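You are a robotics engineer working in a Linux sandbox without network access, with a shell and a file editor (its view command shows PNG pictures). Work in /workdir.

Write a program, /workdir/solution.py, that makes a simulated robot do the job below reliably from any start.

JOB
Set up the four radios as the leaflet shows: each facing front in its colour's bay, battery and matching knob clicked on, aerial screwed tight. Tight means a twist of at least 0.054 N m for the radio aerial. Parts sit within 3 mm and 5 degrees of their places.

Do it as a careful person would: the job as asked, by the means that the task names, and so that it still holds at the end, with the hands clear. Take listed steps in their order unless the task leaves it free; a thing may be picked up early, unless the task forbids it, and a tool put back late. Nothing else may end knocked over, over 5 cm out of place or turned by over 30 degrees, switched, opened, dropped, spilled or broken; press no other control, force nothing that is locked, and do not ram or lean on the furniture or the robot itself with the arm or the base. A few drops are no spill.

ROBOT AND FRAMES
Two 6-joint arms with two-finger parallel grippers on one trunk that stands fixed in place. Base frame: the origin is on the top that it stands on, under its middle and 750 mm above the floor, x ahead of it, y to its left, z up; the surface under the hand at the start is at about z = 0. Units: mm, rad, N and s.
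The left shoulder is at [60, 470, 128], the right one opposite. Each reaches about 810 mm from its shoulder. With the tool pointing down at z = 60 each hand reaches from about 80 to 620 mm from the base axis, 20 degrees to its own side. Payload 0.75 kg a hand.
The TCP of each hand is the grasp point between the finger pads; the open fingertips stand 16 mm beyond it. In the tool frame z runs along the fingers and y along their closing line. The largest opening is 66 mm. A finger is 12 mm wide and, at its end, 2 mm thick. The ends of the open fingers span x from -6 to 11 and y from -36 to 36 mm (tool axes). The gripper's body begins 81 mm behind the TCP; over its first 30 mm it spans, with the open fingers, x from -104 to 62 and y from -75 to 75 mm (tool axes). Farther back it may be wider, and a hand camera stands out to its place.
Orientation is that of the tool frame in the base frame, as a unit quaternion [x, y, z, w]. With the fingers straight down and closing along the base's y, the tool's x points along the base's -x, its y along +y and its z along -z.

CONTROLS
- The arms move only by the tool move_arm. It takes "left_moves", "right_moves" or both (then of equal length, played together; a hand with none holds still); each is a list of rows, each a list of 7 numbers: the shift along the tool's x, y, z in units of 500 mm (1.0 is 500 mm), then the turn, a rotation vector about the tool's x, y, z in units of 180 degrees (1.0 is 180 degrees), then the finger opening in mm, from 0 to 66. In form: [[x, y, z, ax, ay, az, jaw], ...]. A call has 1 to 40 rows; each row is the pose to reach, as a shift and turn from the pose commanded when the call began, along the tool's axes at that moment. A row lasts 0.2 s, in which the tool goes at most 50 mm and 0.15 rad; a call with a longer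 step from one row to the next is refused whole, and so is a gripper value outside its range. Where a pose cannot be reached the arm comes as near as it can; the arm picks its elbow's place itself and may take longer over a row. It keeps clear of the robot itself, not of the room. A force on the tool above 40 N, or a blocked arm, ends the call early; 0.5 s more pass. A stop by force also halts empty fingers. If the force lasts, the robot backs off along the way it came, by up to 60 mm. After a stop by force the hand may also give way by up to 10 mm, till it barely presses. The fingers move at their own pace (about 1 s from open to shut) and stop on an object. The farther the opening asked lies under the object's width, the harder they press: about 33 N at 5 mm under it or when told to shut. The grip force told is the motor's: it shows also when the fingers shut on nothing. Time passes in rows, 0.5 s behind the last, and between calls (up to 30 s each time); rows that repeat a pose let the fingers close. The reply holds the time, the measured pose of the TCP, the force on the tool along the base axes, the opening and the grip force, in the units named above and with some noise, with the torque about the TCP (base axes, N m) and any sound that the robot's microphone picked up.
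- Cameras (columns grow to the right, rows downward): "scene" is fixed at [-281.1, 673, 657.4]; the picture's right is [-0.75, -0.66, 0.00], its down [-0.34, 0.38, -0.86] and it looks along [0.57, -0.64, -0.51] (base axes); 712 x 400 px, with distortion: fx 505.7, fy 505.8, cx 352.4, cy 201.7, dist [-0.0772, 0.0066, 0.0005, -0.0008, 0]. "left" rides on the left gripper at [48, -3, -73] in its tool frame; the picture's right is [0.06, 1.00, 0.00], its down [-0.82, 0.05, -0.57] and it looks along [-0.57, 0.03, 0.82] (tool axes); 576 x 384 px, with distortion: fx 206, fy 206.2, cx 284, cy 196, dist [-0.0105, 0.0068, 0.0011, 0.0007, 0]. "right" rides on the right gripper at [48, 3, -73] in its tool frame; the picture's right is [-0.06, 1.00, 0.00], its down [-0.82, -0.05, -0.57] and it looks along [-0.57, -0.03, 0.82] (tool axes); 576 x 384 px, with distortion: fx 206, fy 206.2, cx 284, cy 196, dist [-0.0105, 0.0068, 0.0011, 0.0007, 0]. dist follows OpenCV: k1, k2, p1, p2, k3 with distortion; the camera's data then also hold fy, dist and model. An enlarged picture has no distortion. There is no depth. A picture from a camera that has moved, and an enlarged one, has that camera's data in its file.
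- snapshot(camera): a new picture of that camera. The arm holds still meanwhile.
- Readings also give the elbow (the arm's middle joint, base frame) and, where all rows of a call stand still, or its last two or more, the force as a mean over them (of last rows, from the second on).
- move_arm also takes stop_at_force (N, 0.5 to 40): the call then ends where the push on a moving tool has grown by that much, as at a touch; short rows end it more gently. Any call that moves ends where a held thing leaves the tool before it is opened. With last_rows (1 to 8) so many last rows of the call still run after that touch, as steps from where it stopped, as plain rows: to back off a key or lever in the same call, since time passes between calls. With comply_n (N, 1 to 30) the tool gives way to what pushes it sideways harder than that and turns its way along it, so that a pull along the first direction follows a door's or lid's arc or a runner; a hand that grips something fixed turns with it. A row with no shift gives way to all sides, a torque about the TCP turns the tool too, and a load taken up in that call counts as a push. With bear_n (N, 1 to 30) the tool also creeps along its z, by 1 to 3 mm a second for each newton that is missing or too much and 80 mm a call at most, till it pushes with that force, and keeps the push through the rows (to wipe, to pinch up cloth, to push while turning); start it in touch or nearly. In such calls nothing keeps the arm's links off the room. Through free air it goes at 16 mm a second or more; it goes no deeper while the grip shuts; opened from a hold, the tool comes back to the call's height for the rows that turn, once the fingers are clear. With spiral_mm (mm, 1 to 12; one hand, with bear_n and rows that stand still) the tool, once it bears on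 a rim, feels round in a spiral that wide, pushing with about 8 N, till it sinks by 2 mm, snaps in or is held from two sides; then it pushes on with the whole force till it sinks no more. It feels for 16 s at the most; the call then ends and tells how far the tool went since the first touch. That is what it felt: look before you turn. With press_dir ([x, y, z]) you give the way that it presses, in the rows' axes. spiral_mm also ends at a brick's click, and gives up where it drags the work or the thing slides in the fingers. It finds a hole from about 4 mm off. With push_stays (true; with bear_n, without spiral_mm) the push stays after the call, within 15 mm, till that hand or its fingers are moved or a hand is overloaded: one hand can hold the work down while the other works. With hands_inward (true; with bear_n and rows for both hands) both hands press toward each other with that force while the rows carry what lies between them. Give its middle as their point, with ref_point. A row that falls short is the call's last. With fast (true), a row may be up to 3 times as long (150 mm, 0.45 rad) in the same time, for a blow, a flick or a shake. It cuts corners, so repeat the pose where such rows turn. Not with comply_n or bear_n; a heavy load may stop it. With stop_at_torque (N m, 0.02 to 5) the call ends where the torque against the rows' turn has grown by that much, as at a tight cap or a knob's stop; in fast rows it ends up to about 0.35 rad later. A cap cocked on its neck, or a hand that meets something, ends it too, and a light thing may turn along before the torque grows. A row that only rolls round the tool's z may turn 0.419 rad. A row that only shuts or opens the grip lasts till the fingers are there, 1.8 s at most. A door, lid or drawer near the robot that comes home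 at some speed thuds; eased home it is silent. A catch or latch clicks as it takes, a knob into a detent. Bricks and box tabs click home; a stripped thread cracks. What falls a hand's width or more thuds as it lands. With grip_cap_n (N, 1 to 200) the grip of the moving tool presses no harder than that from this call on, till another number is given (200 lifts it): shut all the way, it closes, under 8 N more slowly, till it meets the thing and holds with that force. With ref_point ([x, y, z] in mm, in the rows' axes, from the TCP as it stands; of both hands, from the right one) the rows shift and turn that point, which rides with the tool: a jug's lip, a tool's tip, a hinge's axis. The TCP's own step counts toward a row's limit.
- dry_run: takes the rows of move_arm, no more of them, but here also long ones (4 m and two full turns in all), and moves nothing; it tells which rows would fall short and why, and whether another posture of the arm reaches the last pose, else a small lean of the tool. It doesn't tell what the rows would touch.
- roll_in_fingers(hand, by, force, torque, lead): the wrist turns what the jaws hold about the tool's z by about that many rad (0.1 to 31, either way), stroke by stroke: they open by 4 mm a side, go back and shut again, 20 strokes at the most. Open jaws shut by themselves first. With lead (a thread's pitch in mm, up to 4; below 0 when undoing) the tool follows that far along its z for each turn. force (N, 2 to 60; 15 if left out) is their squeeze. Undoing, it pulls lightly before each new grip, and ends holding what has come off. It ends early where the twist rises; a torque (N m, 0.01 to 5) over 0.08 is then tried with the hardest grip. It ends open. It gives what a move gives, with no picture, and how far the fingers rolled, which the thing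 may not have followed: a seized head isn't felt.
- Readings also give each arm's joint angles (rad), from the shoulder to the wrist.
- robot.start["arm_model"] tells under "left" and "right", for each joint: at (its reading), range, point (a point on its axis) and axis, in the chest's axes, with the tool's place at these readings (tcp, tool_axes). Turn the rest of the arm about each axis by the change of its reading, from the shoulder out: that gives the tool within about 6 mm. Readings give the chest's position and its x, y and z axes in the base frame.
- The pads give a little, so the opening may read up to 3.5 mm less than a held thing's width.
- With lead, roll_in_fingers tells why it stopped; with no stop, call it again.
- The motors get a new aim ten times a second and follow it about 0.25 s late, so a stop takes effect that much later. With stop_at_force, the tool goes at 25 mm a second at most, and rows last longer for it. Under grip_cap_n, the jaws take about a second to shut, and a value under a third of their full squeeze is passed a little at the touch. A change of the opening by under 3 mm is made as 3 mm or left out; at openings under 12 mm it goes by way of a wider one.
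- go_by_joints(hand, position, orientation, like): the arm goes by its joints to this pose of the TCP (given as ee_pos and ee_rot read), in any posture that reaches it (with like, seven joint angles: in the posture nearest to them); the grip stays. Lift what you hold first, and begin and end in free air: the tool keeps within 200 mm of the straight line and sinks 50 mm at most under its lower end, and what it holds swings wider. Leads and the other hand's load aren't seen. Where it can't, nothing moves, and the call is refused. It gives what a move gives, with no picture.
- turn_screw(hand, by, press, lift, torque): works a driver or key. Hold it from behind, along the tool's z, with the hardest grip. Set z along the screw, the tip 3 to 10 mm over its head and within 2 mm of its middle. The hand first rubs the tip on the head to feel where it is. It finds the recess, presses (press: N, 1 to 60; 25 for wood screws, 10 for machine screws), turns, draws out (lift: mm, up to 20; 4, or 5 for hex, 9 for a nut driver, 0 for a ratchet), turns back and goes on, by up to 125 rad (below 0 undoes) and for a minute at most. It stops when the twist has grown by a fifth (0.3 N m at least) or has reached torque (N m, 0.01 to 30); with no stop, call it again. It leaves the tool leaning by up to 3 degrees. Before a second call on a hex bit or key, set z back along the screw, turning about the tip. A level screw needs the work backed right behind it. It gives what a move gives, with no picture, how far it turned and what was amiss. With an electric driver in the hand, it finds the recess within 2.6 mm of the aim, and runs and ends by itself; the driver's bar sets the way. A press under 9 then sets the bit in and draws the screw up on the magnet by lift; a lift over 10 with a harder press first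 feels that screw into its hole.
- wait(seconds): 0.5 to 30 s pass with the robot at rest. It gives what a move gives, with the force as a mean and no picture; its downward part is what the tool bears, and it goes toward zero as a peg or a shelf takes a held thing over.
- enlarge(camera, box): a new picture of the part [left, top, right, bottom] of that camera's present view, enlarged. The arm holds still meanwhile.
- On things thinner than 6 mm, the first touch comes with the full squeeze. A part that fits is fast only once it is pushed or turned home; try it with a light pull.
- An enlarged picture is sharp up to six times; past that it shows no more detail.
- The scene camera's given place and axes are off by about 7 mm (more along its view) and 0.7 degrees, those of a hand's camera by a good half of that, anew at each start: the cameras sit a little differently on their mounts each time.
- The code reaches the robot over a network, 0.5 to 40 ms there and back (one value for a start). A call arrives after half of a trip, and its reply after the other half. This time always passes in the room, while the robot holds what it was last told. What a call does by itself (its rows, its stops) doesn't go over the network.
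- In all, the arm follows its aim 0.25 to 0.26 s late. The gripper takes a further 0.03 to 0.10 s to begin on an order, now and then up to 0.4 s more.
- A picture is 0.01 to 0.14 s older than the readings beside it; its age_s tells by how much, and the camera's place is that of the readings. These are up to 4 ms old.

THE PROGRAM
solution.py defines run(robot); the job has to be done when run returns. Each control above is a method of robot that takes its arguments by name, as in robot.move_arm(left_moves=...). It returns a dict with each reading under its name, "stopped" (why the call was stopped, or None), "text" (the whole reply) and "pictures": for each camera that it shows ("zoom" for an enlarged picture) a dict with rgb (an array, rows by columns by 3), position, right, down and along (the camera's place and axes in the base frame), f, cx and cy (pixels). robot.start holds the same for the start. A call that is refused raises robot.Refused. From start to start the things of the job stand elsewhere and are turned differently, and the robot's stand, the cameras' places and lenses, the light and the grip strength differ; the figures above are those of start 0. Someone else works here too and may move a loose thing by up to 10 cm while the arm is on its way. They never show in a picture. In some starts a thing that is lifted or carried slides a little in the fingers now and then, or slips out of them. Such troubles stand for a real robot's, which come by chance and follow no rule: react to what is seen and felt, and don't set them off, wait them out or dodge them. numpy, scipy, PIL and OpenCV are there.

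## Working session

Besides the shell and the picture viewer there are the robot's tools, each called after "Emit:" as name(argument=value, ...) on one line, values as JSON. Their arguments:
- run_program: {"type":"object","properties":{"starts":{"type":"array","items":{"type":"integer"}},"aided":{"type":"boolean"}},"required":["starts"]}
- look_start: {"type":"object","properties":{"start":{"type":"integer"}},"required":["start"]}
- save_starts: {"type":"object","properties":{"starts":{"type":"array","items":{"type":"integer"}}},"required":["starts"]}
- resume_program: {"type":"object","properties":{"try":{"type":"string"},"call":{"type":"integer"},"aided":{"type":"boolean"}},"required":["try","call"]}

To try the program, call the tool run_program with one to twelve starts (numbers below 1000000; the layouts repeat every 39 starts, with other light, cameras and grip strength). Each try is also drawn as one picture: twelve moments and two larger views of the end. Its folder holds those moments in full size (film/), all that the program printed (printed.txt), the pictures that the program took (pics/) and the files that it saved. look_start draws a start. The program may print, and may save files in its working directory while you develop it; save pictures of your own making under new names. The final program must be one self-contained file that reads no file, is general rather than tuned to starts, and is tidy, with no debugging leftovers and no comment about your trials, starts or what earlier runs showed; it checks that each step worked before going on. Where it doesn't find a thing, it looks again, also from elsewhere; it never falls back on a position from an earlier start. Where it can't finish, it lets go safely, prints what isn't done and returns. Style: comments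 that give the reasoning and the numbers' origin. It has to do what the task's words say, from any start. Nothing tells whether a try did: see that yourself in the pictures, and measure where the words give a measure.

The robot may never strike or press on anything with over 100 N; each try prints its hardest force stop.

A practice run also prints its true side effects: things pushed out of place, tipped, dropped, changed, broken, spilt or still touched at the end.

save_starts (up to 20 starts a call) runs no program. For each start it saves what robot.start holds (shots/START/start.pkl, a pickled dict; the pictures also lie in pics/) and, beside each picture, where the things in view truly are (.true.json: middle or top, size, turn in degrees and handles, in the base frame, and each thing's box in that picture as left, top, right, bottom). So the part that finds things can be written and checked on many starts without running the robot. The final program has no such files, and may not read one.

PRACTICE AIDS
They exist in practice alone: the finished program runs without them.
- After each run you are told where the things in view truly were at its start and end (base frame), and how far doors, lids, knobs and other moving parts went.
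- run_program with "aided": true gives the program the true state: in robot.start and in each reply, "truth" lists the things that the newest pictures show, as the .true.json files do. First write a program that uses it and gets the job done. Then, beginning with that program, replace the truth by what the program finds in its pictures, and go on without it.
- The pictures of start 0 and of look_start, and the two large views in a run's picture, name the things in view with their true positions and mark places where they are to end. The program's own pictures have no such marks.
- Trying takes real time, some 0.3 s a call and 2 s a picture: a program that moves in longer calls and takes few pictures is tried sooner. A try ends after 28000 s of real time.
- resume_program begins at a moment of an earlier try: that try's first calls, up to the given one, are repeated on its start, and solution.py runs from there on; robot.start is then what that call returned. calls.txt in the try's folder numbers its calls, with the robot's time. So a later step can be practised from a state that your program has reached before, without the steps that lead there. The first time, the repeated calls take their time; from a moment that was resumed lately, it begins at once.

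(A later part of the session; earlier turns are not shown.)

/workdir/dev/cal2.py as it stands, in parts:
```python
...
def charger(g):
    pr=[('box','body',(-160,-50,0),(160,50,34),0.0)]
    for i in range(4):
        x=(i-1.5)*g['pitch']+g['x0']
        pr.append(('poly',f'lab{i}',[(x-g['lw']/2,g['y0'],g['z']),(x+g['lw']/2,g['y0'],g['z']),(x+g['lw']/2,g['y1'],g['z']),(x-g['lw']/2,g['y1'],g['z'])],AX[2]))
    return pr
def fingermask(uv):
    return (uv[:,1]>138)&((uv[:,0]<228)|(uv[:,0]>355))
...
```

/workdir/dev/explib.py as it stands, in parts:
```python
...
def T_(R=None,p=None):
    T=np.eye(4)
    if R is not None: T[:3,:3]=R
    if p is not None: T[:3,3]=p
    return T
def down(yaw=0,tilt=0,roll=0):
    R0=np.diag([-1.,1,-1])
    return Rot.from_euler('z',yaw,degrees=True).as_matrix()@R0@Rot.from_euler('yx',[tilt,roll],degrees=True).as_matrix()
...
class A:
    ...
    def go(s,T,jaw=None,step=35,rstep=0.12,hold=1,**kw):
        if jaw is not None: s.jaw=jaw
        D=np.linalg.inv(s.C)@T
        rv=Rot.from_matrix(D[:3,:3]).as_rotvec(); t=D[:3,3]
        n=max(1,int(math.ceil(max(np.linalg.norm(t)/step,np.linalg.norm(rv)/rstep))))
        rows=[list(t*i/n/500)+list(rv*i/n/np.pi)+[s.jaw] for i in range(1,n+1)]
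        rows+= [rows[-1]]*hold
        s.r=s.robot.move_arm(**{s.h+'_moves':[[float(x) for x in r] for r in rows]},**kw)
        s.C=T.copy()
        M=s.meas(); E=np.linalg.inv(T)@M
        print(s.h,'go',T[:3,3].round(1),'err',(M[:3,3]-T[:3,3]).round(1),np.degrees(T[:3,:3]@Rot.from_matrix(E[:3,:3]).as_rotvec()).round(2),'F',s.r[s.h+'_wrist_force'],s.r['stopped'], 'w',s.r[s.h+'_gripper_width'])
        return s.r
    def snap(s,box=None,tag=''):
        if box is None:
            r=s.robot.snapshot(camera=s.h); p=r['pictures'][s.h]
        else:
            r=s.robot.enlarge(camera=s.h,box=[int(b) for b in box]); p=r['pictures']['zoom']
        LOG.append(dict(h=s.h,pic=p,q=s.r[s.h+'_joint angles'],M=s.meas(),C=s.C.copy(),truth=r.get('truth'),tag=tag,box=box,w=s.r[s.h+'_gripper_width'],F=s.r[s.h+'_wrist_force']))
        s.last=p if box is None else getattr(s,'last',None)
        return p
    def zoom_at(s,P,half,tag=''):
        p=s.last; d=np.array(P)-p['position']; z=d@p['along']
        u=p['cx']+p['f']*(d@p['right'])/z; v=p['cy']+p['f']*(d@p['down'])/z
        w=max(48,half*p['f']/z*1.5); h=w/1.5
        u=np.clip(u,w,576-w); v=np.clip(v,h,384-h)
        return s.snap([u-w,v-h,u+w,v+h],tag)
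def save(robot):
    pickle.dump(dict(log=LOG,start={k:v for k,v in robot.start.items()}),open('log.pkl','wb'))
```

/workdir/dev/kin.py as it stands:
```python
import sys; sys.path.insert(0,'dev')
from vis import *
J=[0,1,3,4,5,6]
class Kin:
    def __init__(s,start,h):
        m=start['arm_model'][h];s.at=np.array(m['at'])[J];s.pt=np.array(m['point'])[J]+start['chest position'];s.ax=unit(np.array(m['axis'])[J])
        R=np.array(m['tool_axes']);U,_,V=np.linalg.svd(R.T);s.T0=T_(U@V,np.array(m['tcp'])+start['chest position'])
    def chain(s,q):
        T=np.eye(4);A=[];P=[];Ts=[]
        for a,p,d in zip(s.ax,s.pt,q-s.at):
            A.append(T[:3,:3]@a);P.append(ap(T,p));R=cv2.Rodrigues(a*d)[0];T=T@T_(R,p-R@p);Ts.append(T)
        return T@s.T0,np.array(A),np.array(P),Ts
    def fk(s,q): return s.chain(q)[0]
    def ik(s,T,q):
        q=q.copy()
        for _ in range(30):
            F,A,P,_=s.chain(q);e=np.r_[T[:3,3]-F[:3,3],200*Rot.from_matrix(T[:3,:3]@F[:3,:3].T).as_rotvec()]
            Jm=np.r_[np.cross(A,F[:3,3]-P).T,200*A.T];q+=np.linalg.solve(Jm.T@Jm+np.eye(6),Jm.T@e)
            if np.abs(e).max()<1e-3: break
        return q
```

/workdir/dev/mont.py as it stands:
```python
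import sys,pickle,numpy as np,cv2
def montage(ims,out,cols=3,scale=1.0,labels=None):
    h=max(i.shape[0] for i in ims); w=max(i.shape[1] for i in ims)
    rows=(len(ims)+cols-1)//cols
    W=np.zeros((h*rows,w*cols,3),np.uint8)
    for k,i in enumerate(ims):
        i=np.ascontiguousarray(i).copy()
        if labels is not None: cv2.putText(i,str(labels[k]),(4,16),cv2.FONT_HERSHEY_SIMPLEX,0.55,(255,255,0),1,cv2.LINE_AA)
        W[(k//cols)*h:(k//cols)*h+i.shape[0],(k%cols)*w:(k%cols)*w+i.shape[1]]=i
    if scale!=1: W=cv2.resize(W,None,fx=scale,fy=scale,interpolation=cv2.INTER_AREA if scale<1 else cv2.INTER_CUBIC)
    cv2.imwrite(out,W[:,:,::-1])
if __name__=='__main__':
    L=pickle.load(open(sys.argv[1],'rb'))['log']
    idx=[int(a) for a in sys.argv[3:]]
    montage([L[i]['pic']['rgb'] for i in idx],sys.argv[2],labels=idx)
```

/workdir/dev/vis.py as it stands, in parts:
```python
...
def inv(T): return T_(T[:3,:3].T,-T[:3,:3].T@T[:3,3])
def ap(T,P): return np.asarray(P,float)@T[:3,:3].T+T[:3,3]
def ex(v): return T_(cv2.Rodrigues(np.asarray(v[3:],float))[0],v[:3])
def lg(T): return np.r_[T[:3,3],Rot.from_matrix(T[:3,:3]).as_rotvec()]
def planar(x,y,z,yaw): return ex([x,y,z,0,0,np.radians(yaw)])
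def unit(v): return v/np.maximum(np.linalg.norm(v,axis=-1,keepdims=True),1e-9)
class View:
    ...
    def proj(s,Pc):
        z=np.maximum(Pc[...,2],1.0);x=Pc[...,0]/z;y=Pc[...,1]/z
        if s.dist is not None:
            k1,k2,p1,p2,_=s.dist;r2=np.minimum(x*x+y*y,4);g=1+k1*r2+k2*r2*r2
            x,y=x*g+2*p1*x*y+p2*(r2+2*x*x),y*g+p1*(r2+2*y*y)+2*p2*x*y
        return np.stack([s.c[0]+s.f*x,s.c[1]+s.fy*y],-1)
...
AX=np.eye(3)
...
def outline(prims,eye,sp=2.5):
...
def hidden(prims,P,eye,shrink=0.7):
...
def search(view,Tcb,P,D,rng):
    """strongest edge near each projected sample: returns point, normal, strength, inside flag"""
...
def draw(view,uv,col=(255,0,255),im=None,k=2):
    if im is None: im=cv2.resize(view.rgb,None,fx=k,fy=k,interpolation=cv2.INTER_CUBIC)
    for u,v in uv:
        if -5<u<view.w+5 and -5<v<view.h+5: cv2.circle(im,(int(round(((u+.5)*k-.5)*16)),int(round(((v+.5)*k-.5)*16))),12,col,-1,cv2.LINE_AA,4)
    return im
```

```bash
cd /workdir; cat > dev/cal4.py <<'EOF'
from kin import *
import pickle
from scipy.optimize import least_squares
np.set_printoptions(suppress=True,linewidth=200,precision=2)
O=pickle.load(open('dev/cam_true.pkl','rb'))
def grav(k,q):
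    F,A,P,Ts=k.chain(q)
    # rough link masses (kg) at mid points
    pts=[((P[1]+P[2])/2,0.8,1),((P[2]+P[3])/2,0.33,2),((P[3]+P[4])/2,0.41,3),((P[4]+P[5])/2,0.12,4),(ap(F,[-10,0,-100]),0.9,5)]
    return np.array([sum(A[j]@np.cross(p-P[j],[0,0,-9.81*m])/1000 for p,m,l in pts if l>=j) for j in range(6)])
for run in O:
  D=pickle.load(open(f'runs/{run}/log.pkl','rb'));L=D['log'];Tc,res=O[run]
  K={h:Kin(D['start'],h) for h in ('left','right')}
  for h in K:
    k=K[h];rows=[]
    for i,T,n,g in res:
        l=L[i]
        if l['h']!=h: continue
        v=View(l['pic']);q=np.array(l['q'])[J];rows.append((q,v.read,Tc@inv(T),grav(k,q),k.fk(q)))
    for name,use in (('off+he',[0,1]),('+sag',[0,1,2]),('+gain',[0,1,3]),('+sag+gain',[0,1,2,3]),('+sag+base',[0,1,2,4]),('all',[0,1,2,3,4])):
        m=np.zeros((5,6));m[use]=1
        def pred(x,q,read,tau,F):
            x=x.reshape(5,6)*m
            Ft=k.fk(q+np.radians(x[0]+x[2]*tau+x[3]*(q-k.at)))
            return ex(x[4]*[1,1,1,.01745,.01745,.01745])@Ft@inv(F)@read@ex(x[1]*[1,1,1,.01745,.01745,.01745])
        def f(x):
            R=[]
            Tw=planar(x[30],x[31],0,0)@Tc@planar(0,0,0,x[32])@inv(Tc)
            for q,read,true,tau,F in rows:
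                Pp=pred(x[:30],q,read,tau,F);tr=Tw@true
                c=ap(inv(tr),Tc[:3,3]);R.append(np.r_[ap(Pp,c)-Tc[:3,3],np.degrees(Rot.from_matrix(Pp[:3,:3]@tr[:3,:3].T).as_rotvec())*3])
            return np.r_[np.ravel(R),x[:30]*0.05,x[30:]/0.4]
        r=least_squares(f,np.zeros(33),loss='soft_l1');R=r.fun[:6*len(rows)].reshape(-1,6)
        x=r.x[:30].reshape(5,6)
        print(run[4:],h[0],name.ljust(10),'rms',np.sqrt((R**2).mean(0))/[1,1,1,3,3,3],*([x[u] for u in use] if name in('off+he','+sag') else []))
EOF
time python3 dev/cal4.py
```

```text
start0 l off+he     rms [0.4  0.46 0.3  0.37 0.28 0.22] [-0.97 -1.26  0.87  2.48 -0.23  4.25] [ 0.87 -1.26 -8.36  0.03 -1.51  2.55]
start0 l +sag       rms [0.37 0.43 0.28 0.36 0.29 0.19] [-0.97 -1.75 -0.17  2.47 -0.11  2.22] [-1.2  -1.74 -7.24  0.05 -0.31  0.88] [ 0.    0.05  0.23  0.28  0.01 -4.24]
start0 l +gain      rms [0.34 0.36 0.3  0.35 0.28 0.2 ]
start0 l +sag+gain  rms [0.33 0.37 0.27 0.36 0.28 0.19]
start0 l +sag+base  rms [0.32 0.41 0.32 0.36 0.26 0.18]
start0 l all        rms [0.28 0.31 0.31 0.34 0.25 0.18]
start0 r off+he     rms [0.37 0.37 0.61 0.21 0.54 0.09] [ 1.1  -0.42  0.39 -1.06 -1.77 -1.32] [-2.89  3.36  0.51 -0.57 -1.12  2.06]
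start0 r +sag       rms [0.38 0.3  0.4  0.15 0.53 0.08] [ 1.08 -1.08  0.98 -1.04 -1.94 -1.19] [-2.59  3.53  0.56 -0.56 -1.11  1.91] [ -0.     0.07  -0.07  -0.06   0.07 -10.46]
start0 r +gain      rms [0.36 0.33 0.39 0.14 0.53 0.11]
start0 r +sag+gain  rms [0.35 0.3  0.37 0.14 0.52 0.1 ]
start0 r +sag+base  rms [0.31 0.36 0.43 0.13 0.49 0.06]
start0 r all        rms [0.31 0.24 0.43 0.13 0.46 0.06]
start7 l off+he     rms [1.61 0.61 3.13 0.46 1.9  0.15] [ 0.59 -0.18 -0.05 -1.02 -0.09  6.36] [ 4.93  0.77  2.88 -0.21 -4.32  6.96]
start7 l +sag       rms [1.61 0.65 3.07 0.46 1.89 0.15] [ 0.55 -0.04 -1.24 -0.95 -0.24  5.94] [ 4.82  1.36  1.36 -0.23 -4.1   6.57] [-0.    0.    0.29 -0.72 -0.3   1.64]
start7 l +gain      rms [1.62 0.66 3.09 0.47 1.88 0.15]
start7 l +sag+gain  rms [1.65 0.67 3.04 0.47 1.89 0.15]
start7 l +sag+base  rms [1.61 0.59 3.1  0.48 1.86 0.15]
start7 l all        rms [1.64 0.57 3.07 0.49 1.86 0.14]
start7 r off+he     rms [1.47 0.86 2.52 0.54 1.5  0.24] [ 1.27 -0.66  0.66 -0.56 -2.84 -6.27] [ 1.62  0.66  0.75 -0.33 -1.14  1.83]
start7 r +sag       rms [1.4  0.81 2.39 0.51 1.47 0.24] [ 1.27 -1.51 -1.58 -0.53 -2.9  -7.47] [ 2.96  0.79  1.13 -0.33 -1.96  2.76] [-0.    0.09  0.56  0.62 -0.79  0.26]
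start7 r +gain      rms [1.43 0.78 2.6  0.49 1.47 0.23]
start7 r +sag+gain  rms [1.44 0.8  2.35 0.49 1.45 0.23]
start7 r +sag+base  rms [1.41 0.77 2.37 0.47 1.41 0.24]
start7 r all        rms [1.45 0.81 2.36 0.46 1.38 0.24]
start16 l off+he     rms [0.6  0.52 1.46 0.19 0.59 0.11] [-0.24 -1.12  0.73  1.7  -0.93  3.98] [-1.72 -0.12  3.01 -0.52 -1.76  2.08]
start16 l +sag       rms [0.58 0.4  1.25 0.17 0.61 0.08] [-0.25 -1.68  2.53  1.71 -1.02  3.66] [-2.16 -0.44  3.81 -0.52 -1.52  1.79] [ 0.    0.05 -0.36  0.2   0.62 -6.5 ]
start16 l +gain      rms [0.56 0.49 1.31 0.16 0.58 0.14]
start16 l +sag+gain  rms [0.49 0.24 1.33 0.16 0.57 0.11]
start16 l +sag+base  rms [0.72 0.29 1.16 0.12 0.54 0.06]
start16 l all        rms [0.62 0.24 1.19 0.12 0.54 0.06]
start16 r off+he     rms [0.82 0.62 1.05 0.5  0.96 0.11] [-0.32  0.43  0.21  0.87  0.22  9.22] [-11.33   2.4   -3.16  -0.32   6.23  -8.36]
start16 r +sag       rms [0.82 0.65 1.03 0.51 0.95 0.11] [-0.32  0.27  0.52  0.89  0.23  7.4 ] [-9.8   1.97 -3.11 -0.35  5.18 -6.89] [-0.    0.02 -0.08 -0.09  0.37  2.87]
start16 r +gain      rms [0.78 0.68 1.05 0.51 0.94 0.1 ]
start16 r +sag+gain  rms [0.7  0.79 1.14 0.51 0.93 0.1 ]
start16 r +sag+base  rms [0.55 0.55 0.35 0.5  0.96 0.07]
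start16 r all        rms [0.52 0.46 0.36 0.49 0.95 0.07]
real	1m39.498s
user	1m39.467s
sys	0m0.168s
```

```bash
cd /workdir; cat > dev/cal5.py <<'EOF'
from kin import *
import pickle
from cal2 import charger,fingermask,coarse
from mont import montage
np.set_printoptions(suppress=True,linewidth=200,precision=2)
G=dict(pitch=78,x0=0,lw=52,y0=-42,y1=-20,z=34.2)
def grav(k,q):
    F,A,P,Ts=k.chain(q)
    pts=[((P[1]+P[2])/2,0.8,1),((P[2]+P[3])/2,0.33,2),((P[3]+P[4])/2,0.41,3),((P[4]+P[5])/2,0.12,4),(ap(F,[-10,0,-100]),0.9,5)]
    return np.array([sum(A[j]@np.cross(p-P[j],[0,0,-9.81*m])/1000 for p,m,l in pts if l>=j) for j in range(6)])
O=pickle.load(open('dev/cam_true.pkl','rb'))
S6=np.array([1,1,1,.01745,.01745,.01745])
def cam(k,x,o):
    x=x.reshape(-1,6);q=o['q']
    Ft=k.fk(q+np.radians(x[0]+x[2]*o['tau']+x[3]*(q-k.at)))
    return ex(x[4]*S6)@Ft@o['Fi']@o['v'].read@ex(x[1]*S6)
def meas(v,Tcb,rng,labonly=True):
    eye=inv(Tcb)[:3,3];P,D,_,ok,kind,nm=outline(charger(G),eye,4)
    m,n,st,ins=search(v,Tcb,P,D,rng)
    ok=ok&ins&(st>10)&~fingermask(m)&((kind==2) if labonly else (kind!=2))
    return P[ok],m[ok],n[ok],nm[ok]
res_all={}
for run in O:
  D=pickle.load(open(f'runs/{run}/log.pkl','rb'));L=D['log'];Tc,res=O[run]
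  for h in ('left','right'):
    k=Kin(D['start'],h);obs=[]
    for i,T,n,g in res:
        l=L[i]
        if l['h']!=h: continue
        v=View(l['pic']);q=np.array(l['q'])[J];o=dict(q=q,v=v,tau=grav(k,q),Fi=inv(k.fk(q)),i=i);o['m']=meas(v,T,2);obs.append(o)
    for name,use in (('off+he',[0,1]),('+sag',[0,1,2]),('+gain',[0,1,3]),('+base',[0,1,4]),('all',[0,1,2,3,4])):
        sig=np.zeros((5,6));sig[0]=2;sig[1]=[3,3,3,.4,.4,.4];sig[2]=1;sig[3]=1;sig[4]=[3,3,3,.5,.5,.5]
        sig[[i for i in range(5) if i not in use]]=1e-4;sig=np.r_[sig.ravel(),.3,.3,.3]
        def f(x):
            Tw=planar(x[30],x[31],0,0)@Tc@planar(0,0,0,x[32])
            return [((o['v'].proj(ap(inv(cam(k,x[:30],o))@Tw,o['m'][0]))-o['m'][1])*o['m'][2]).sum(1) for o in obs]
        x=np.zeros(33);act=np.where(sig>1e-3)[0]
        for it in range(6):
            r=np.concatenate(f(x))
            if it<3: Jm=np.stack([(np.concatenate(f(x+np.eye(33)[a]*1e-3))-r)/1e-3 for a in act],1)
            w=1/(1+(r/(5 if it<2 else .5))**2)/1.0**2
            x[act]-=np.linalg.solve(Jm.T@(Jm*w[:,None])+np.diag(sig[act]**-2.),Jm.T@(w*r)+x[act]/sig[act]**2)
        r=f(x);pp=np.array([np.median(np.abs(a)) for a in r])
        print(run[4:],h[0],name.ljust(7),'med px',np.median(pp).round(3),'max',pp.max().round(2),*([x[:30].reshape(5,6)[u] for u in use] if name in('off+he','+sag') else []))
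        res_all[run,h,name]=x
pickle.dump(res_all,open('dev/calx.pkl','wb'))
EOF
time python3 dev/cal5.py
```

```text
start0 l off+he  med px 0.175 max 0.34 [-1.02 -0.7   0.22  2.56  0.13  1.34] [-2.14 -0.55 -9.72  0.01  0.24  0.15]
start0 l +sag    med px 0.171 max 0.41 [-1.02 -1.45  0.57  2.55  0.1   1.37] [-2.43 -1.41 -7.65  0.06  0.28  0.18] [ 0.    0.05 -0.02  0.43  0.32 -0.16]
start0 l +gain   med px 0.165 max 0.29
start0 l +base   med px 0.158 max 0.32
start0 l all     med px 0.143 max 0.24
start0 r off+he  med px 0.162 max 0.35 [ 0.91 -0.07  0.18 -0.85 -1.76  0.81] [-4.3   4.29  0.02 -0.48  0.13  0.16]
start0 r +sag    med px 0.148 max 0.31 [ 0.94 -0.9   0.54 -0.89 -1.73  0.84] [-3.71  3.16  2.66 -0.42  0.05  0.09] [ 0.    0.05 -0.03  0.61  0.28 -0.01]
start0 r +gain   med px 0.147 max 0.3
start0 r +base   med px 0.145 max 0.27
start0 r all     med px 0.136 max 0.29
start7 l off+he  med px 0.161 max 0.21 [ 0.63  0.08 -0.2  -1.13 -0.1  -1.76] [-1.86  1.52  2.28 -0.05  0.38  0.4 ]
start7 l +sag    med px 0.156 max 0.21 [ 0.64 -0.41 -0.43 -1.14 -0.09 -1.77] [-2.05  0.73  3.56 -0.07  0.41  0.43] [0.   0.04 0.08 0.24 0.15 0.01]
start7 l +gain   med px 0.153 max 0.21
start7 l +base   med px 0.143 max 0.22
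start7 l all     med px 0.135 max 0.21
start7 r off+he  med px 0.159 max 0.4 [ 1.35  0.12  0.07 -0.6  -2.75 -3.79] [-0.22  3.42 -1.33 -0.05  0.17 -0.08]
start7 r +sag    med px 0.155 max 0.33 [ 1.39 -1.4   1.1  -0.65 -2.97 -3.7 ] [ 0.47  2.1   1.77  0.01  0.03 -0.18] [ 0.    0.1  -0.09  0.83  0.43 -0.29]
start7 r +gain   med px 0.145 max 0.34
start7 r +base   med px 0.139 max 0.23
start7 r all     med px 0.134 max 0.2
start16 l off+he  med px 0.192 max 0.64 [-0.34 -0.13 -0.2   1.88 -0.42  1.36] [-3.38  1.25  0.53 -0.57 -0.24 -0.21]
start16 l +sag    med px 0.176 max 0.57 [-0.32 -1.08  0.49  1.85 -0.52  1.45] [-3.81 -0.08  3.49 -0.51 -0.19 -0.14] [ 0.    0.05 -0.08  0.58  0.5   0.17]
start16 l +gain   med px 0.181 max 0.43
start16 l +base   med px 0.161 max 0.58
start16 l all     med px 0.153 max 0.45
start16 r off+he  med px 0.15 max 0.28 [-0.81  0.63  0.2   1.66  0.14 -0.98] [-2.64  2.71 -3.69 -0.08  0.19  0.09]
start16 r +sag    med px 0.134 max 0.29 [-0.82  0.6   0.45  1.68  0.09 -0.96] [-2.66  3.11 -4.27 -0.07  0.2   0.08] [ 0.    0.01 -0.05 -0.12 -0.09 -0.18]
start16 r +gain   med px 0.133 max 0.29
start16 r +base   med px 0.134 max 0.29
start16 r all     med px 0.116 max 0.27
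real	0m11.507s
user	0m18.698s
sys	0m0.148s
```

```bash
cd /workdir; cat > dev/cal6.py <<'EOF'
from kin import *
import pickle
from mont import montage
np.set_printoptions(suppress=True,linewidth=200,precision=1)
D=pickle.load(open('runs/004_start0/log.pkl','rb'));L=D['log']
g=lambda im:(255*(im/255.)**0.55).astype(np.uint8)
a=cv2.resize(g(L[25]['pic']['rgb'][120:,288:]),None,fx=2.6,fy=2.6,interpolation=cv2.INTER_CUBIC)
b=cv2.resize(g(L[29]['pic']['rgb'][120:,288:]),None,fx=2.6,fy=2.6,interpolation=cv2.INTER_CUBIC)
c=cv2.resize(g(L[30]['pic']['rgb'][90:,100:450]),None,fx=2.1,fy=2.1,interpolation=cv2.INTER_CUBIC)
S=pickle.load(open('runs/003_start0/pics/001_zoom.json','rb')) if 0 else None
from PIL import Image
d=np.array(Image.open('shots/8/pics/000_scene.png').convert('RGB'))[0:150,310:440]
d=cv2.resize(g(d),None,fx=4.5,fy=4.5,interpolation=cv2.INTER_CUBIC)
montage([a,b,c,d],'pics/a.png',cols=2)
EOF
python3 dev/cal6.py
```

```text
(no output)
```

View /workdir/pics/a.png

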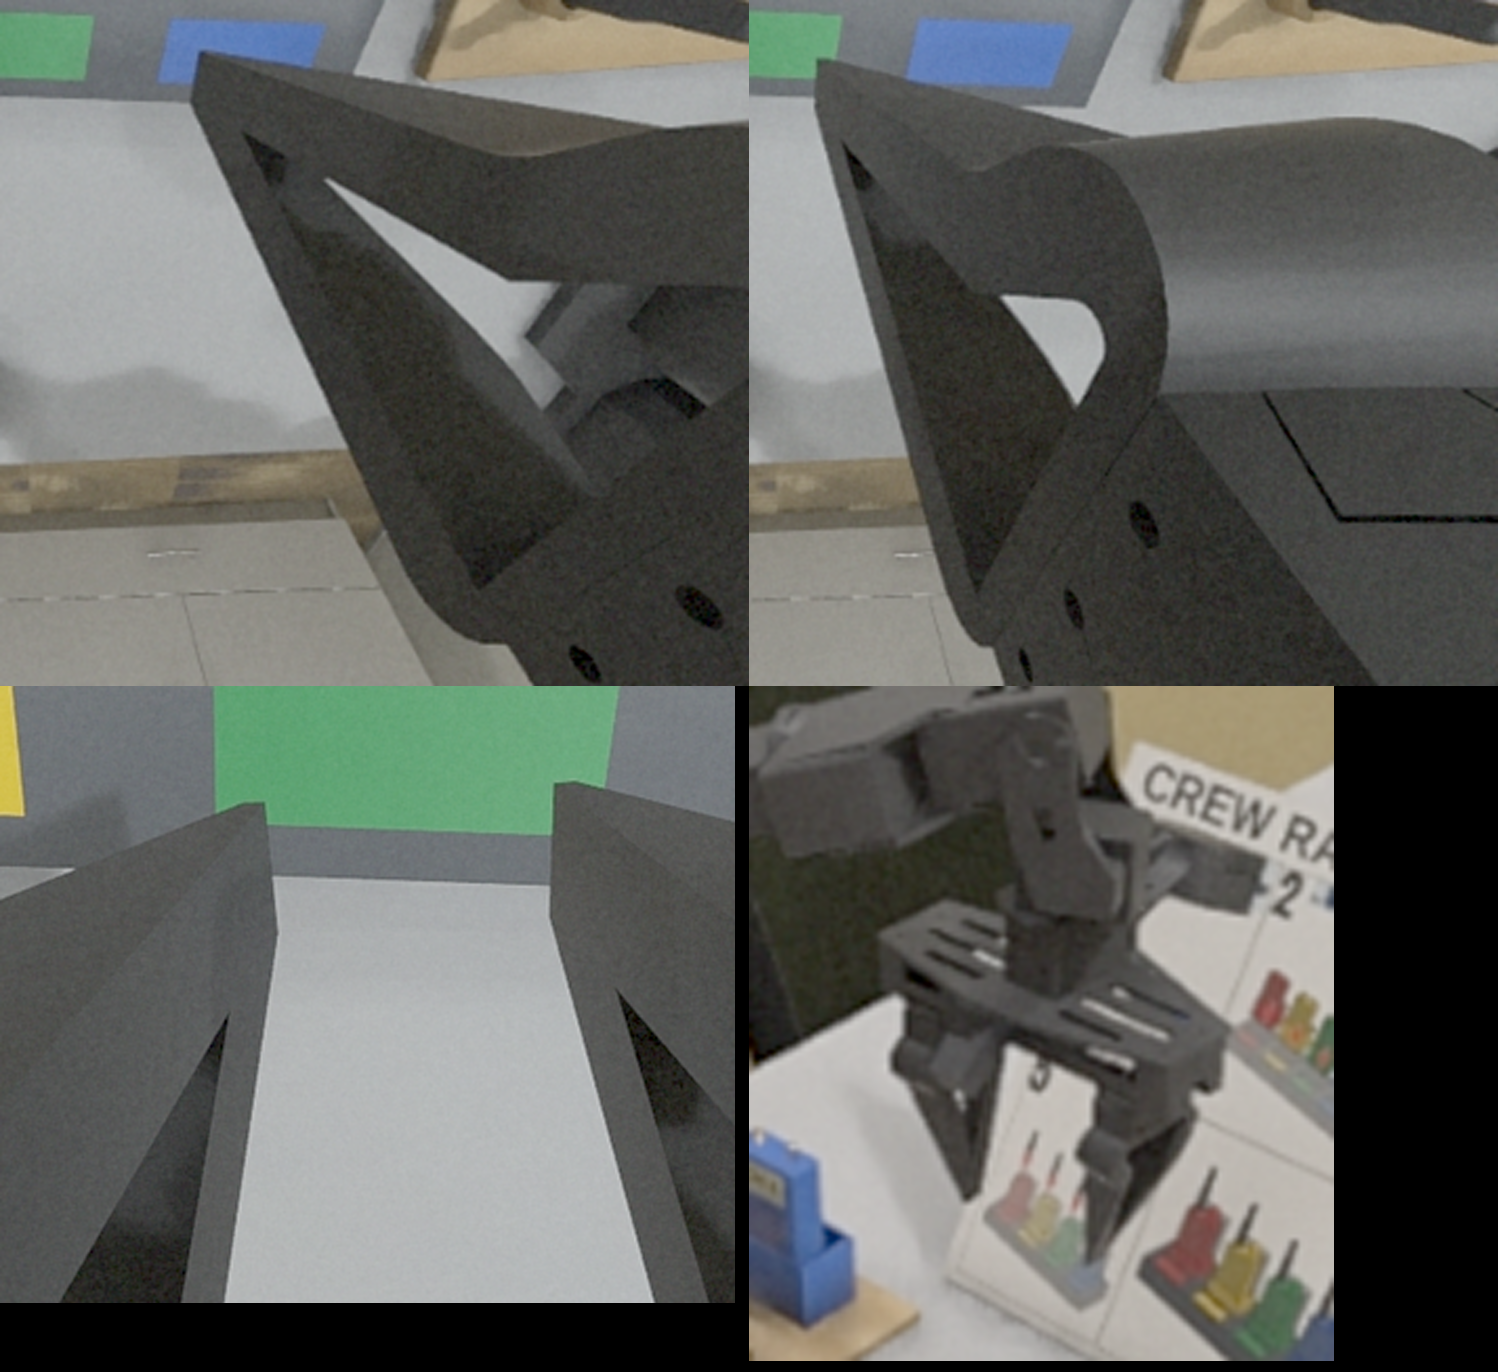

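```bash
cd /workdir; cat > dev/cal7.py <<'EOF'
from kin import *
import pickle
from mont import montage
from scipy.optimize import least_squares
np.set_printoptions(suppress=True,linewidth=200,precision=2)
X=pickle.load(open('dev/calx.pkl','rb'))
S6=np.array([1,1,1,.01745,.01745,.01745])
def fing(g,w):
    P=[];D=[]
    for s in (-1,1):
        y=w/2+g[5]
        V1=np.array([g[0],s*y,16]);V2=np.array([g[1],s*y,16]);V3=np.array([g[2],s*y,-14]);V4=np.array([g[0],s*(y+g[6]),16]);V5=np.array([g[3],s*(y+g[4]),-14])
        for A,B in ((V1,V2),(V2,V3),(V4,V5)):
            t=np.linspace(.08,.92,14)[:,None];P.append(A+t*(B-A));D.append(np.tile(unit(B-A),(14,1)))
    return np.concatenate(P),np.concatenate(D)
obs=[];he0=[]
for run in ('005_start0','005_start7','005_start16'):
    D=pickle.load(open(f'runs/{run}/log.pkl','rb'));L=D['log']
    for h in ('left','right'):
        k=Kin(D['start'],h)
        ls=[l for l in L if l['h']==h]
        m=np.mean([lg(inv(l['M'])@View(l['pic']).read) for l in ls],0);M=ex(m);print(run,h,m[:3],np.degrees(m[3:]))
        he0.append((M,X[run,h,'+sag'][6:12]))
        for l in ls:
            if l['tag']=='fing' and l['w']>10: obs.append((len(he0)-1,View(l['pic']),l['w']))
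g=np.array([6,-6,-16,17,14,0,2.]);he=np.array([h[1] for h in he0])*[1,1,.3,1,1,1]
for rng in (22,14,8,4,3,2):
    ms=[]
    for j,v,w in obs:
        P,D=fing(g,w);m,n,st,ins=search(v,inv(he0[j][0]@ex(he[j]*S6)),P,D,rng);ms.append((m,n,ins&(st>8)))
    def f(x):
        g=x[:7];he=x[7:].reshape(-1,6);R=[]
        for (j,v,w),(m,n,ok) in zip(obs,ms):
            R.append(((v.proj(ap(inv(he0[j][0]@ex(he[j]*S6)),fing(g,w)[0]))-m)*n).sum(1)[ok])
        # hand-eye: sideways place in the tool frame is known from the roll axis
        for j in range(6):
            d=(he0[j][0]@ex(he[j]*S6))[:3,3]-(he0[j][0]@ex(he0[j][1]*S6))[:3,3]
            R.append(np.r_[d/[1,1.5,6],(he[j,3:]-he0[j][1][3:])/.3,(he0[j][0]@ex(he[j]*S6))[2,3]/4-he0[j][0][2,3]/4]*.3)
        return np.concatenate(R+[(g[:2]-[6,-6])*.1])
    r=least_squares(f,np.r_[g,he.ravel()],loss='cauchy',f_scale=rng/6);g=r.x[:7];he=r.x[7:].reshape(-1,6)
    print(rng,g,np.median(np.abs(r.fun)))
for j in range(6): print(he[j],he0[j][1],(he0[j][0]@ex(he[j]*S6))[:3,3],(he0[j][0]@ex(he0[j][1]*S6))[:3,3])
montage([draw(v,v.proj(ap(inv(he0[j][0]@ex(he[j]*S6)),fing(g,w)[0])),k=1) for j,v,w in obs[::2]],'pics/a.png')
EOF
python3 dev/cal7.py
```

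```text
005_start0 left [ 47.85  -2.6  -73.03] [-28.08 -26.41  83.66]
005_start0 right [ 47.66   3.   -73.56] [-26.9  -28.49  90.25]
005_start7 left [ 47.37  -3.11 -72.88] [-28.06 -26.48  83.62]
005_start7 right [ 47.75   2.62 -73.87] [-26.84 -28.53  90.22]
005_start16 left [ 47.4   -2.78 -72.96] [-28.09 -26.43  83.69]
005_start16 right [ 47.63   2.65 -73.67] [-26.9  -28.54  90.25]
22 [54.01 43.33 23.22 46.42  7.35  0.6   0.58] 1.23059879347004
14 [ 6.96 -3.27 -7.91 13.97 10.92  0.28  0.9 ] 0.4796955107892821
8 [ 7.49 -2.46 -7.34 14.97 11.02  0.11  1.6 ] 0.2982137115039578
4 [ 7.53 -2.38 -7.28 15.15 10.9   0.02  1.85] 0.21410163359172651
3 [ 7.58 -2.35 -7.22 15.08 11.25 -0.    1.87] 0.18578290437577002
2 [ 7.61 -2.35 -7.21 15.08 11.28 -0.01  1.79] 0.16262707919790448
[-1.67  0.76 -9.44  0.3  -0.19 -0.1 ] [-2.43 -1.41 -7.65  0.06  0.28  0.18] [ 52.54  -4.56 -81.19] [ 53.24  -5.35 -78.48]
[-3.56  3.95  0.98 -0.91 -0.37  0.04] [-3.71  3.16  2.66 -0.42  0.05  0.09] [ 44.09  -0.78 -75.02] [ 43.78  -0.96 -73.19]
[-1.47  1.15  2.25 -0.28  0.16  0.3 ] [-2.05  0.73  3.56 -0.07  0.41  0.43] [ 45.05  -4.45 -71.7 ] [ 44.61  -5.   -70.39]
[-0.29  3.47 -0.24 -0.3   0.2   0.15] [ 0.47  2.1   1.77  0.01  0.03 -0.18] [ 45.07   2.18 -76.05] [ 45.     2.93 -73.63]
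[-4.24  2.    1.14 -0.66 -0.08 -1.04] [-3.81 -0.08  3.49 -0.51 -0.19 -0.14] [ 44.86  -6.88 -73.17] [ 45.24  -6.47 -70.05]
[-2.66  2.28 -2.67 -0.19  0.04  0.28] [-2.66  3.11 -4.27 -0.07  0.2   0.08] [ 47.47  -0.03 -77.16] [ 47.7   -0.02 -78.95]
```

View /workdir/pics/a.png

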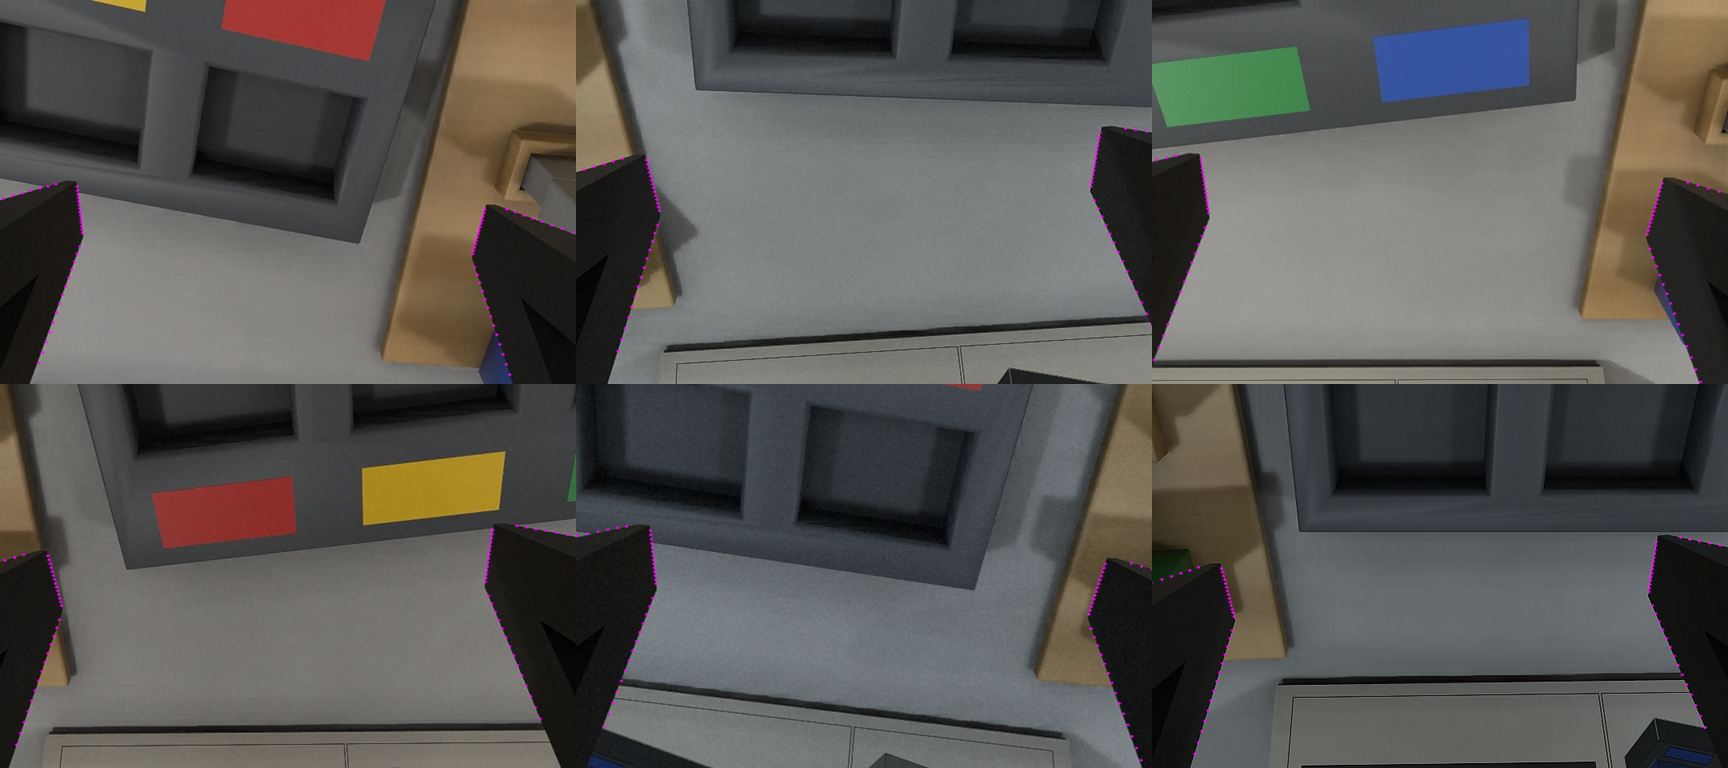

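```bash
cd /workdir; cat > dev/cal8.py <<'EOF'
from kin import *
import pickle
from mont import montage
from scipy.optimize import least_squares
np.set_printoptions(suppress=True,linewidth=200,precision=2)
S6=np.array([1,1,1,.01745,.01745,.01745])
def grav(k,q):
    F,A,P,Ts=k.chain(q)
    pts=[((P[1]+P[2])/2,0.8,1),((P[2]+P[3])/2,0.33,2),((P[3]+P[4])/2,0.41,3),((P[4]+P[5])/2,0.12,4),(ap(F,[-10,0,-100]),0.9,5)]
    return np.array([sum(A[j]@np.cross(p-P[j],[0,0,-9.81*m])/1000 for p,m,l in pts if l>=j) for j in range(6)])
X=pickle.load(open('dev/calx.pkl','rb'))['005_start0','right','+sag'][:30].reshape(5,6)
D=pickle.load(open('runs/004_start0/log.pkl','rb'));L=D['log'];k=Kin(D['start'],'right')
def cam(i):
    l=L[i];v=View(l['pic']);q=np.array(l['q'])[J]
    v.T=k.fk(q+np.radians(X[0]+X[2]*grav(k,q)))@inv(k.fk(q))@v.read@ex(X[1]*S6);return v
def radio(g):
    return [('box','sleeve',(-28,-20,0),(28,20,g['sh']),g['sr']),
            ('box','tower',(-g['tw'],g['ty0'],g['sh']-5),(g['tw'],g['ty1'],g['th']),g['tr']),
            ('cyl','stud',(g['ax'],g['ay']),g['th']-2,g['ah'],g['ar'],g['ar'],0.8),
            ('cyl','shaft',(g['kx'],g['ky']),g['th']-2,g['kh'],g['kr'],g['kr'],0.8),
            ('poly','pocket',[(-g['pw'],g['py0'],g['sh']),(g['pw'],g['py0'],g['sh']),(g['pw'],g['py1'],g['sh']),(-g['pw'],g['py1'],g['sh'])],AX[2])]
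GR=dict(sh=50,sr=1,tw=26,ty0=-18,ty1=1,th=98,tr=1.5,ax=-14,ay=-8,ah=106,ar=3,kx=14,ky=-8,kh=107,kr=3,pw=24,py0=2,py1=17)
def battery(g):
    return [('box','plug',(-g['pw'],g['py0'],0),(g['pw'],g['py1'],g['ph']+3),g['pr']),('box','pack',(-26,-8.5,g['ph']),(26,8.5,92),g['r']),
            ('box','holder',(-g['hw'],g['hy0'],-2),(g['hw'],g['hy1'],g['hh']),g['hr'])]
GB=dict(pw=23,py0=-7,py1=7,ph=36,pr=1,r=1.5,hw=28,hy0=-12,hy1=12,hh=14,hr=1)
def knob(g): return [('cyl','knob',(0,0),0,g['h'],g['r0'],g['r1'],g['rr'])]
GK=dict(h=17,r0=8.5,r1=8.3,rr=1.2)
def aerial(g): return [('cyl','foot',(0,0),0,g['h1'],g['r0'],g['r1'],.3),('cyl','whip',(0,0),g['h2'],62,g['r2'],g['r3'],g['rr']),('cyl','ring',(0,0),-1,g['rh'],g['rg'],g['rg'],.5)]
GA=dict(h1=30,r0=7,r1=6.5,h2=34,r2=5.5,r3=5,rr=2,rh=12,rg=12)
def show(v,Tb,pr,k=2,im=None):
    Tcb=inv(v.T)@Tb;eye=inv(Tcb)[:3,3];P,Dd,O,ok,kind,nm=outline(pr,eye,2.);ok&=~hidden(pr,P,eye)
    return draw(v,v.proj(ap(Tcb,P[ok])),k=k,im=im)
if __name__=='__main__':
    ims=[show(cam(i),planar(368,-425,9,-90),radio(GR),1) for i in (3,5,8)]
    ims+=[show(cam(i),planar(298,-425,9,-90),battery(GB),1) for i in (7,10)]
    ims+=[show(cam(13),planar(224,-332,9,-90),knob(GK),1),show(cam(11),planar(224,-396,9,-90),aerial(GA),1),show(cam(14),planar(224,-276,9,-90),aerial(GA),1)]
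    ims+=[show(cam(2),planar(383,-301,9,-149),radio(GR),1)]
    montage(ims,'pics/a.png')
EOF
python3 dev/cal8.py
```

```text
(no output)
```

View /workdir/pics/a.png

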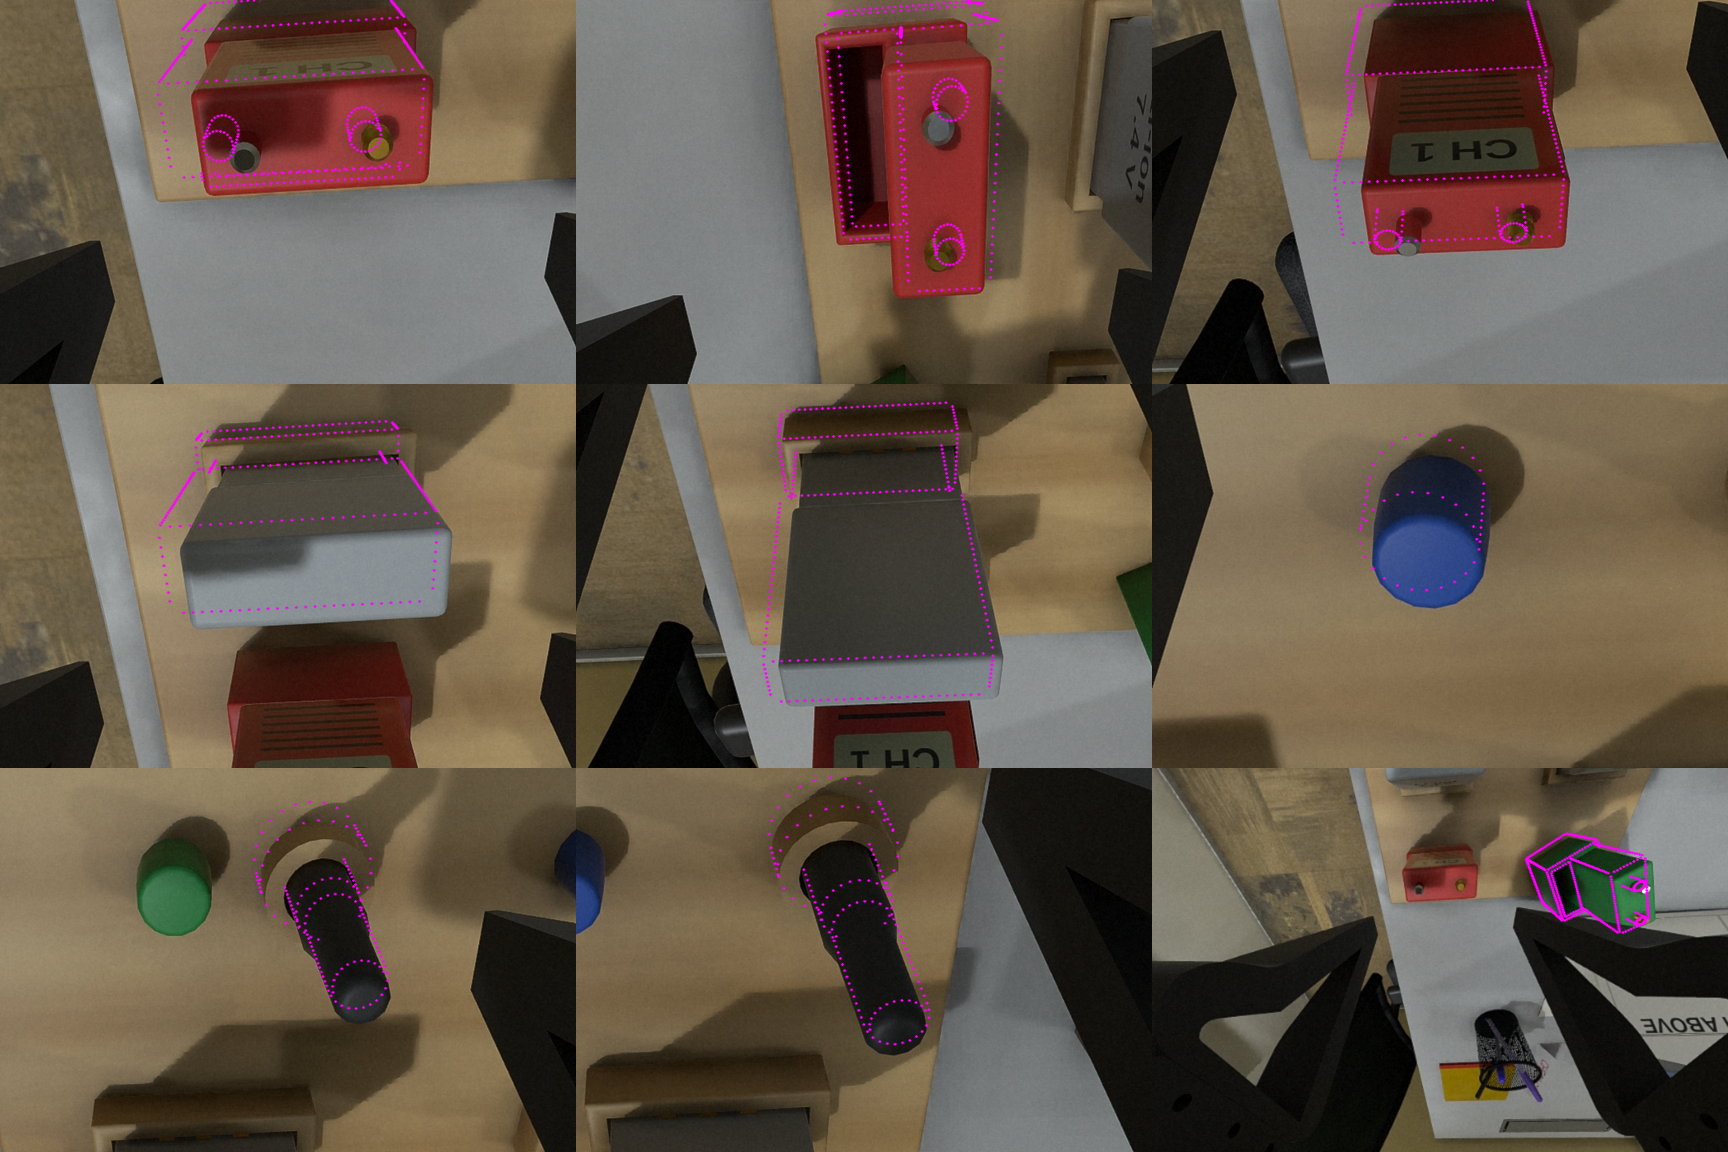

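```bash
cd /workdir; sed -i "s/^        print(s.h,'go'/        if VERB: print(s.h,'go'/; s/^LOG=\[\]/LOG=[];VERB=False/" dev/explib.py; cat > dev/e3.py <<'EOF'
def run(robot):
    R=A(robot,'right')
    R.go(T_(down(0,0),[260,-150,240]));R.snap(tag='k')
    R.go(T_(down(90,0),[240,-80,200]));R.snap(tag='k');R.zoom_at([258,-39,30],45,'ch')
    R.go(T_(down(170,0),[240,-80,170]));R.snap(tag='k');R.zoom_at([258,-70,30],60,'ch')
    R.go(T_(down(0,0),[230,-60,150]));R.snap(tag='k');R.zoom_at([258,-70,30],60,'ch')
    R.go(T_(down(0,0),[300,-330,260]));R.snap(tag='k')
    def view(P,yaw,tilt,d,zs):
        Rm=down(yaw,tilt); T=T_(Rm,np.array(P)-d*Rm[:,2])
        R.go(T_(R.C[:3,:3],[*R.C[:2,3],230]));R.go(T_(Rm,[*T[:2,3],230]));R.go(T,hold=2)
        R.snap(tag='k')
        for z in zs: R.zoom_at(*z)
    rad=([367,-372,70],55,'radio');top=([360,-372,110],28,'top');bat=([297,-372,55],52,'bat');kn=([223,-400,18],14,'knob');ae=([223,-344,40],35,'aer')
    for yaw,tilt in ((0,0),(0,-35),(45,-40),(90,-45),(90,0),(130,-35),(170,-20),(-60,-20),(-90,0)):
        view([367,-372,95],yaw,tilt,85,[rad,top,bat] if tilt else [rad,top])
    for yaw,tilt in ((0,-30),(90,-45),(170,-15)):
        view([297,-372,70],yaw,tilt,100,[bat,([297,-372,25],35,'bat')])
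    for yaw,tilt in ((0,0),(45,-30),(90,-45),(-45,-10)):
        view([215,-375,30],yaw,tilt,85,[kn,ae])
    save(robot)
EOF
cat dev/explib.py dev/e3.py > solution.py; python3 -c "
exec(open('/workdir/dev/explib.py').read()); print(down(0,-35)[:,2],down(90,-45)[:,2])"
```

```text
[ 0.57357644  0.         -0.81915204] [ 1.57009246e-16  7.07106781e-01 -7.07106781e-01]
```

Emit:
run_program(starts=[7], aided=true)

```text
start 7: the program ran to its end; ended at 97 s after 115 calls; force stops 0; side effects: none; picture: runs/006_start7/film.png
truly, at the start (base frame, mm): radio charger middle [258.0, 0.0, 17.0], turned 97.0 degrees; red crew radio middle [367.0, -372.0, 63.0], turned -90.0 degrees; yellow crew radio middle [367.0, 372.0, 63.0], turned -90.0 degrees; green crew radio middle [367.0, -252.0, 63.0], turned -90.0 degrees; blue crew radio middle [367.0, 252.0, 63.0], turned -90.0 degrees; radio battery middle [297.0, -372.0, 55.0], turned -90.0 degrees; red channel knob middle [223.0, 344.0, 18.0], turned -90.0 degrees; radio aerial middle [223.0, -344.0, 40.0], turned -90.0 degrees; radio battery middle [297.0, 372.0, 55.0], turned -90.0 degrees; yellow channel knob middle [223.0, 224.0, 18.0], turned -90.0 degrees; radio aerial middle [223.0, 400.0, 40.0], turned -90.0 degrees; radio battery middle [297.0, -252.0, 55.0], turned -90.0 degrees; green channel knob middle [223.0, -400.0, 18.0], turned -90.0 degrees; radio aerial middle [223.0, -224.0, 40.0], turned -90.0 degrees; radio battery middle [297.0, 252.0, 55.0], turned -90.0 degrees; blue channel knob middle [223.0, -280.0, 18.0], turned -90.0 degrees
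truly, at the end (base frame, mm): radio charger middle [258.0, 0.0, 17.0], turned 97.0 degrees; red crew radio middle [367.0, -372.0, 63.0], turned -90.0 degrees; yellow crew radio middle [367.0, 372.0, 63.0], turned -90.0 degrees; green crew radio middle [367.0, -252.0, 63.0], turned -90.0 degrees; blue crew radio middle [367.0, 252.0, 63.0], turned -90.0 degrees; radio battery middle [297.0, -372.0, 55.0], turned -90.0 degrees; red channel knob middle [223.0, 344.0, 18.0], turned -90.0 degrees; radio aerial middle [223.0, -344.0, 40.0], turned -90.0 degrees; radio battery middle [297.0, 372.0, 55.0], turned -90.0 degrees; yellow channel knob middle [223.0, 224.0, 18.0], turned -90.0 degrees; radio aerial middle [223.0, 400.0, 40.0], turned -90.0 degrees; radio battery middle [297.0, -252.0, 55.0], turned -90.0 degrees; green channel knob middle [223.0, -400.0, 18.0], turned -90.0 degrees; radio aerial middle [223.0, -224.0, 40.0], turned -90.0 degrees; radio battery middle [297.0, 252.0, 55.0], turned -90.0 degrees; blue channel knob middle [223.0, -280.0, 18.0], turned -90.0 degrees
```

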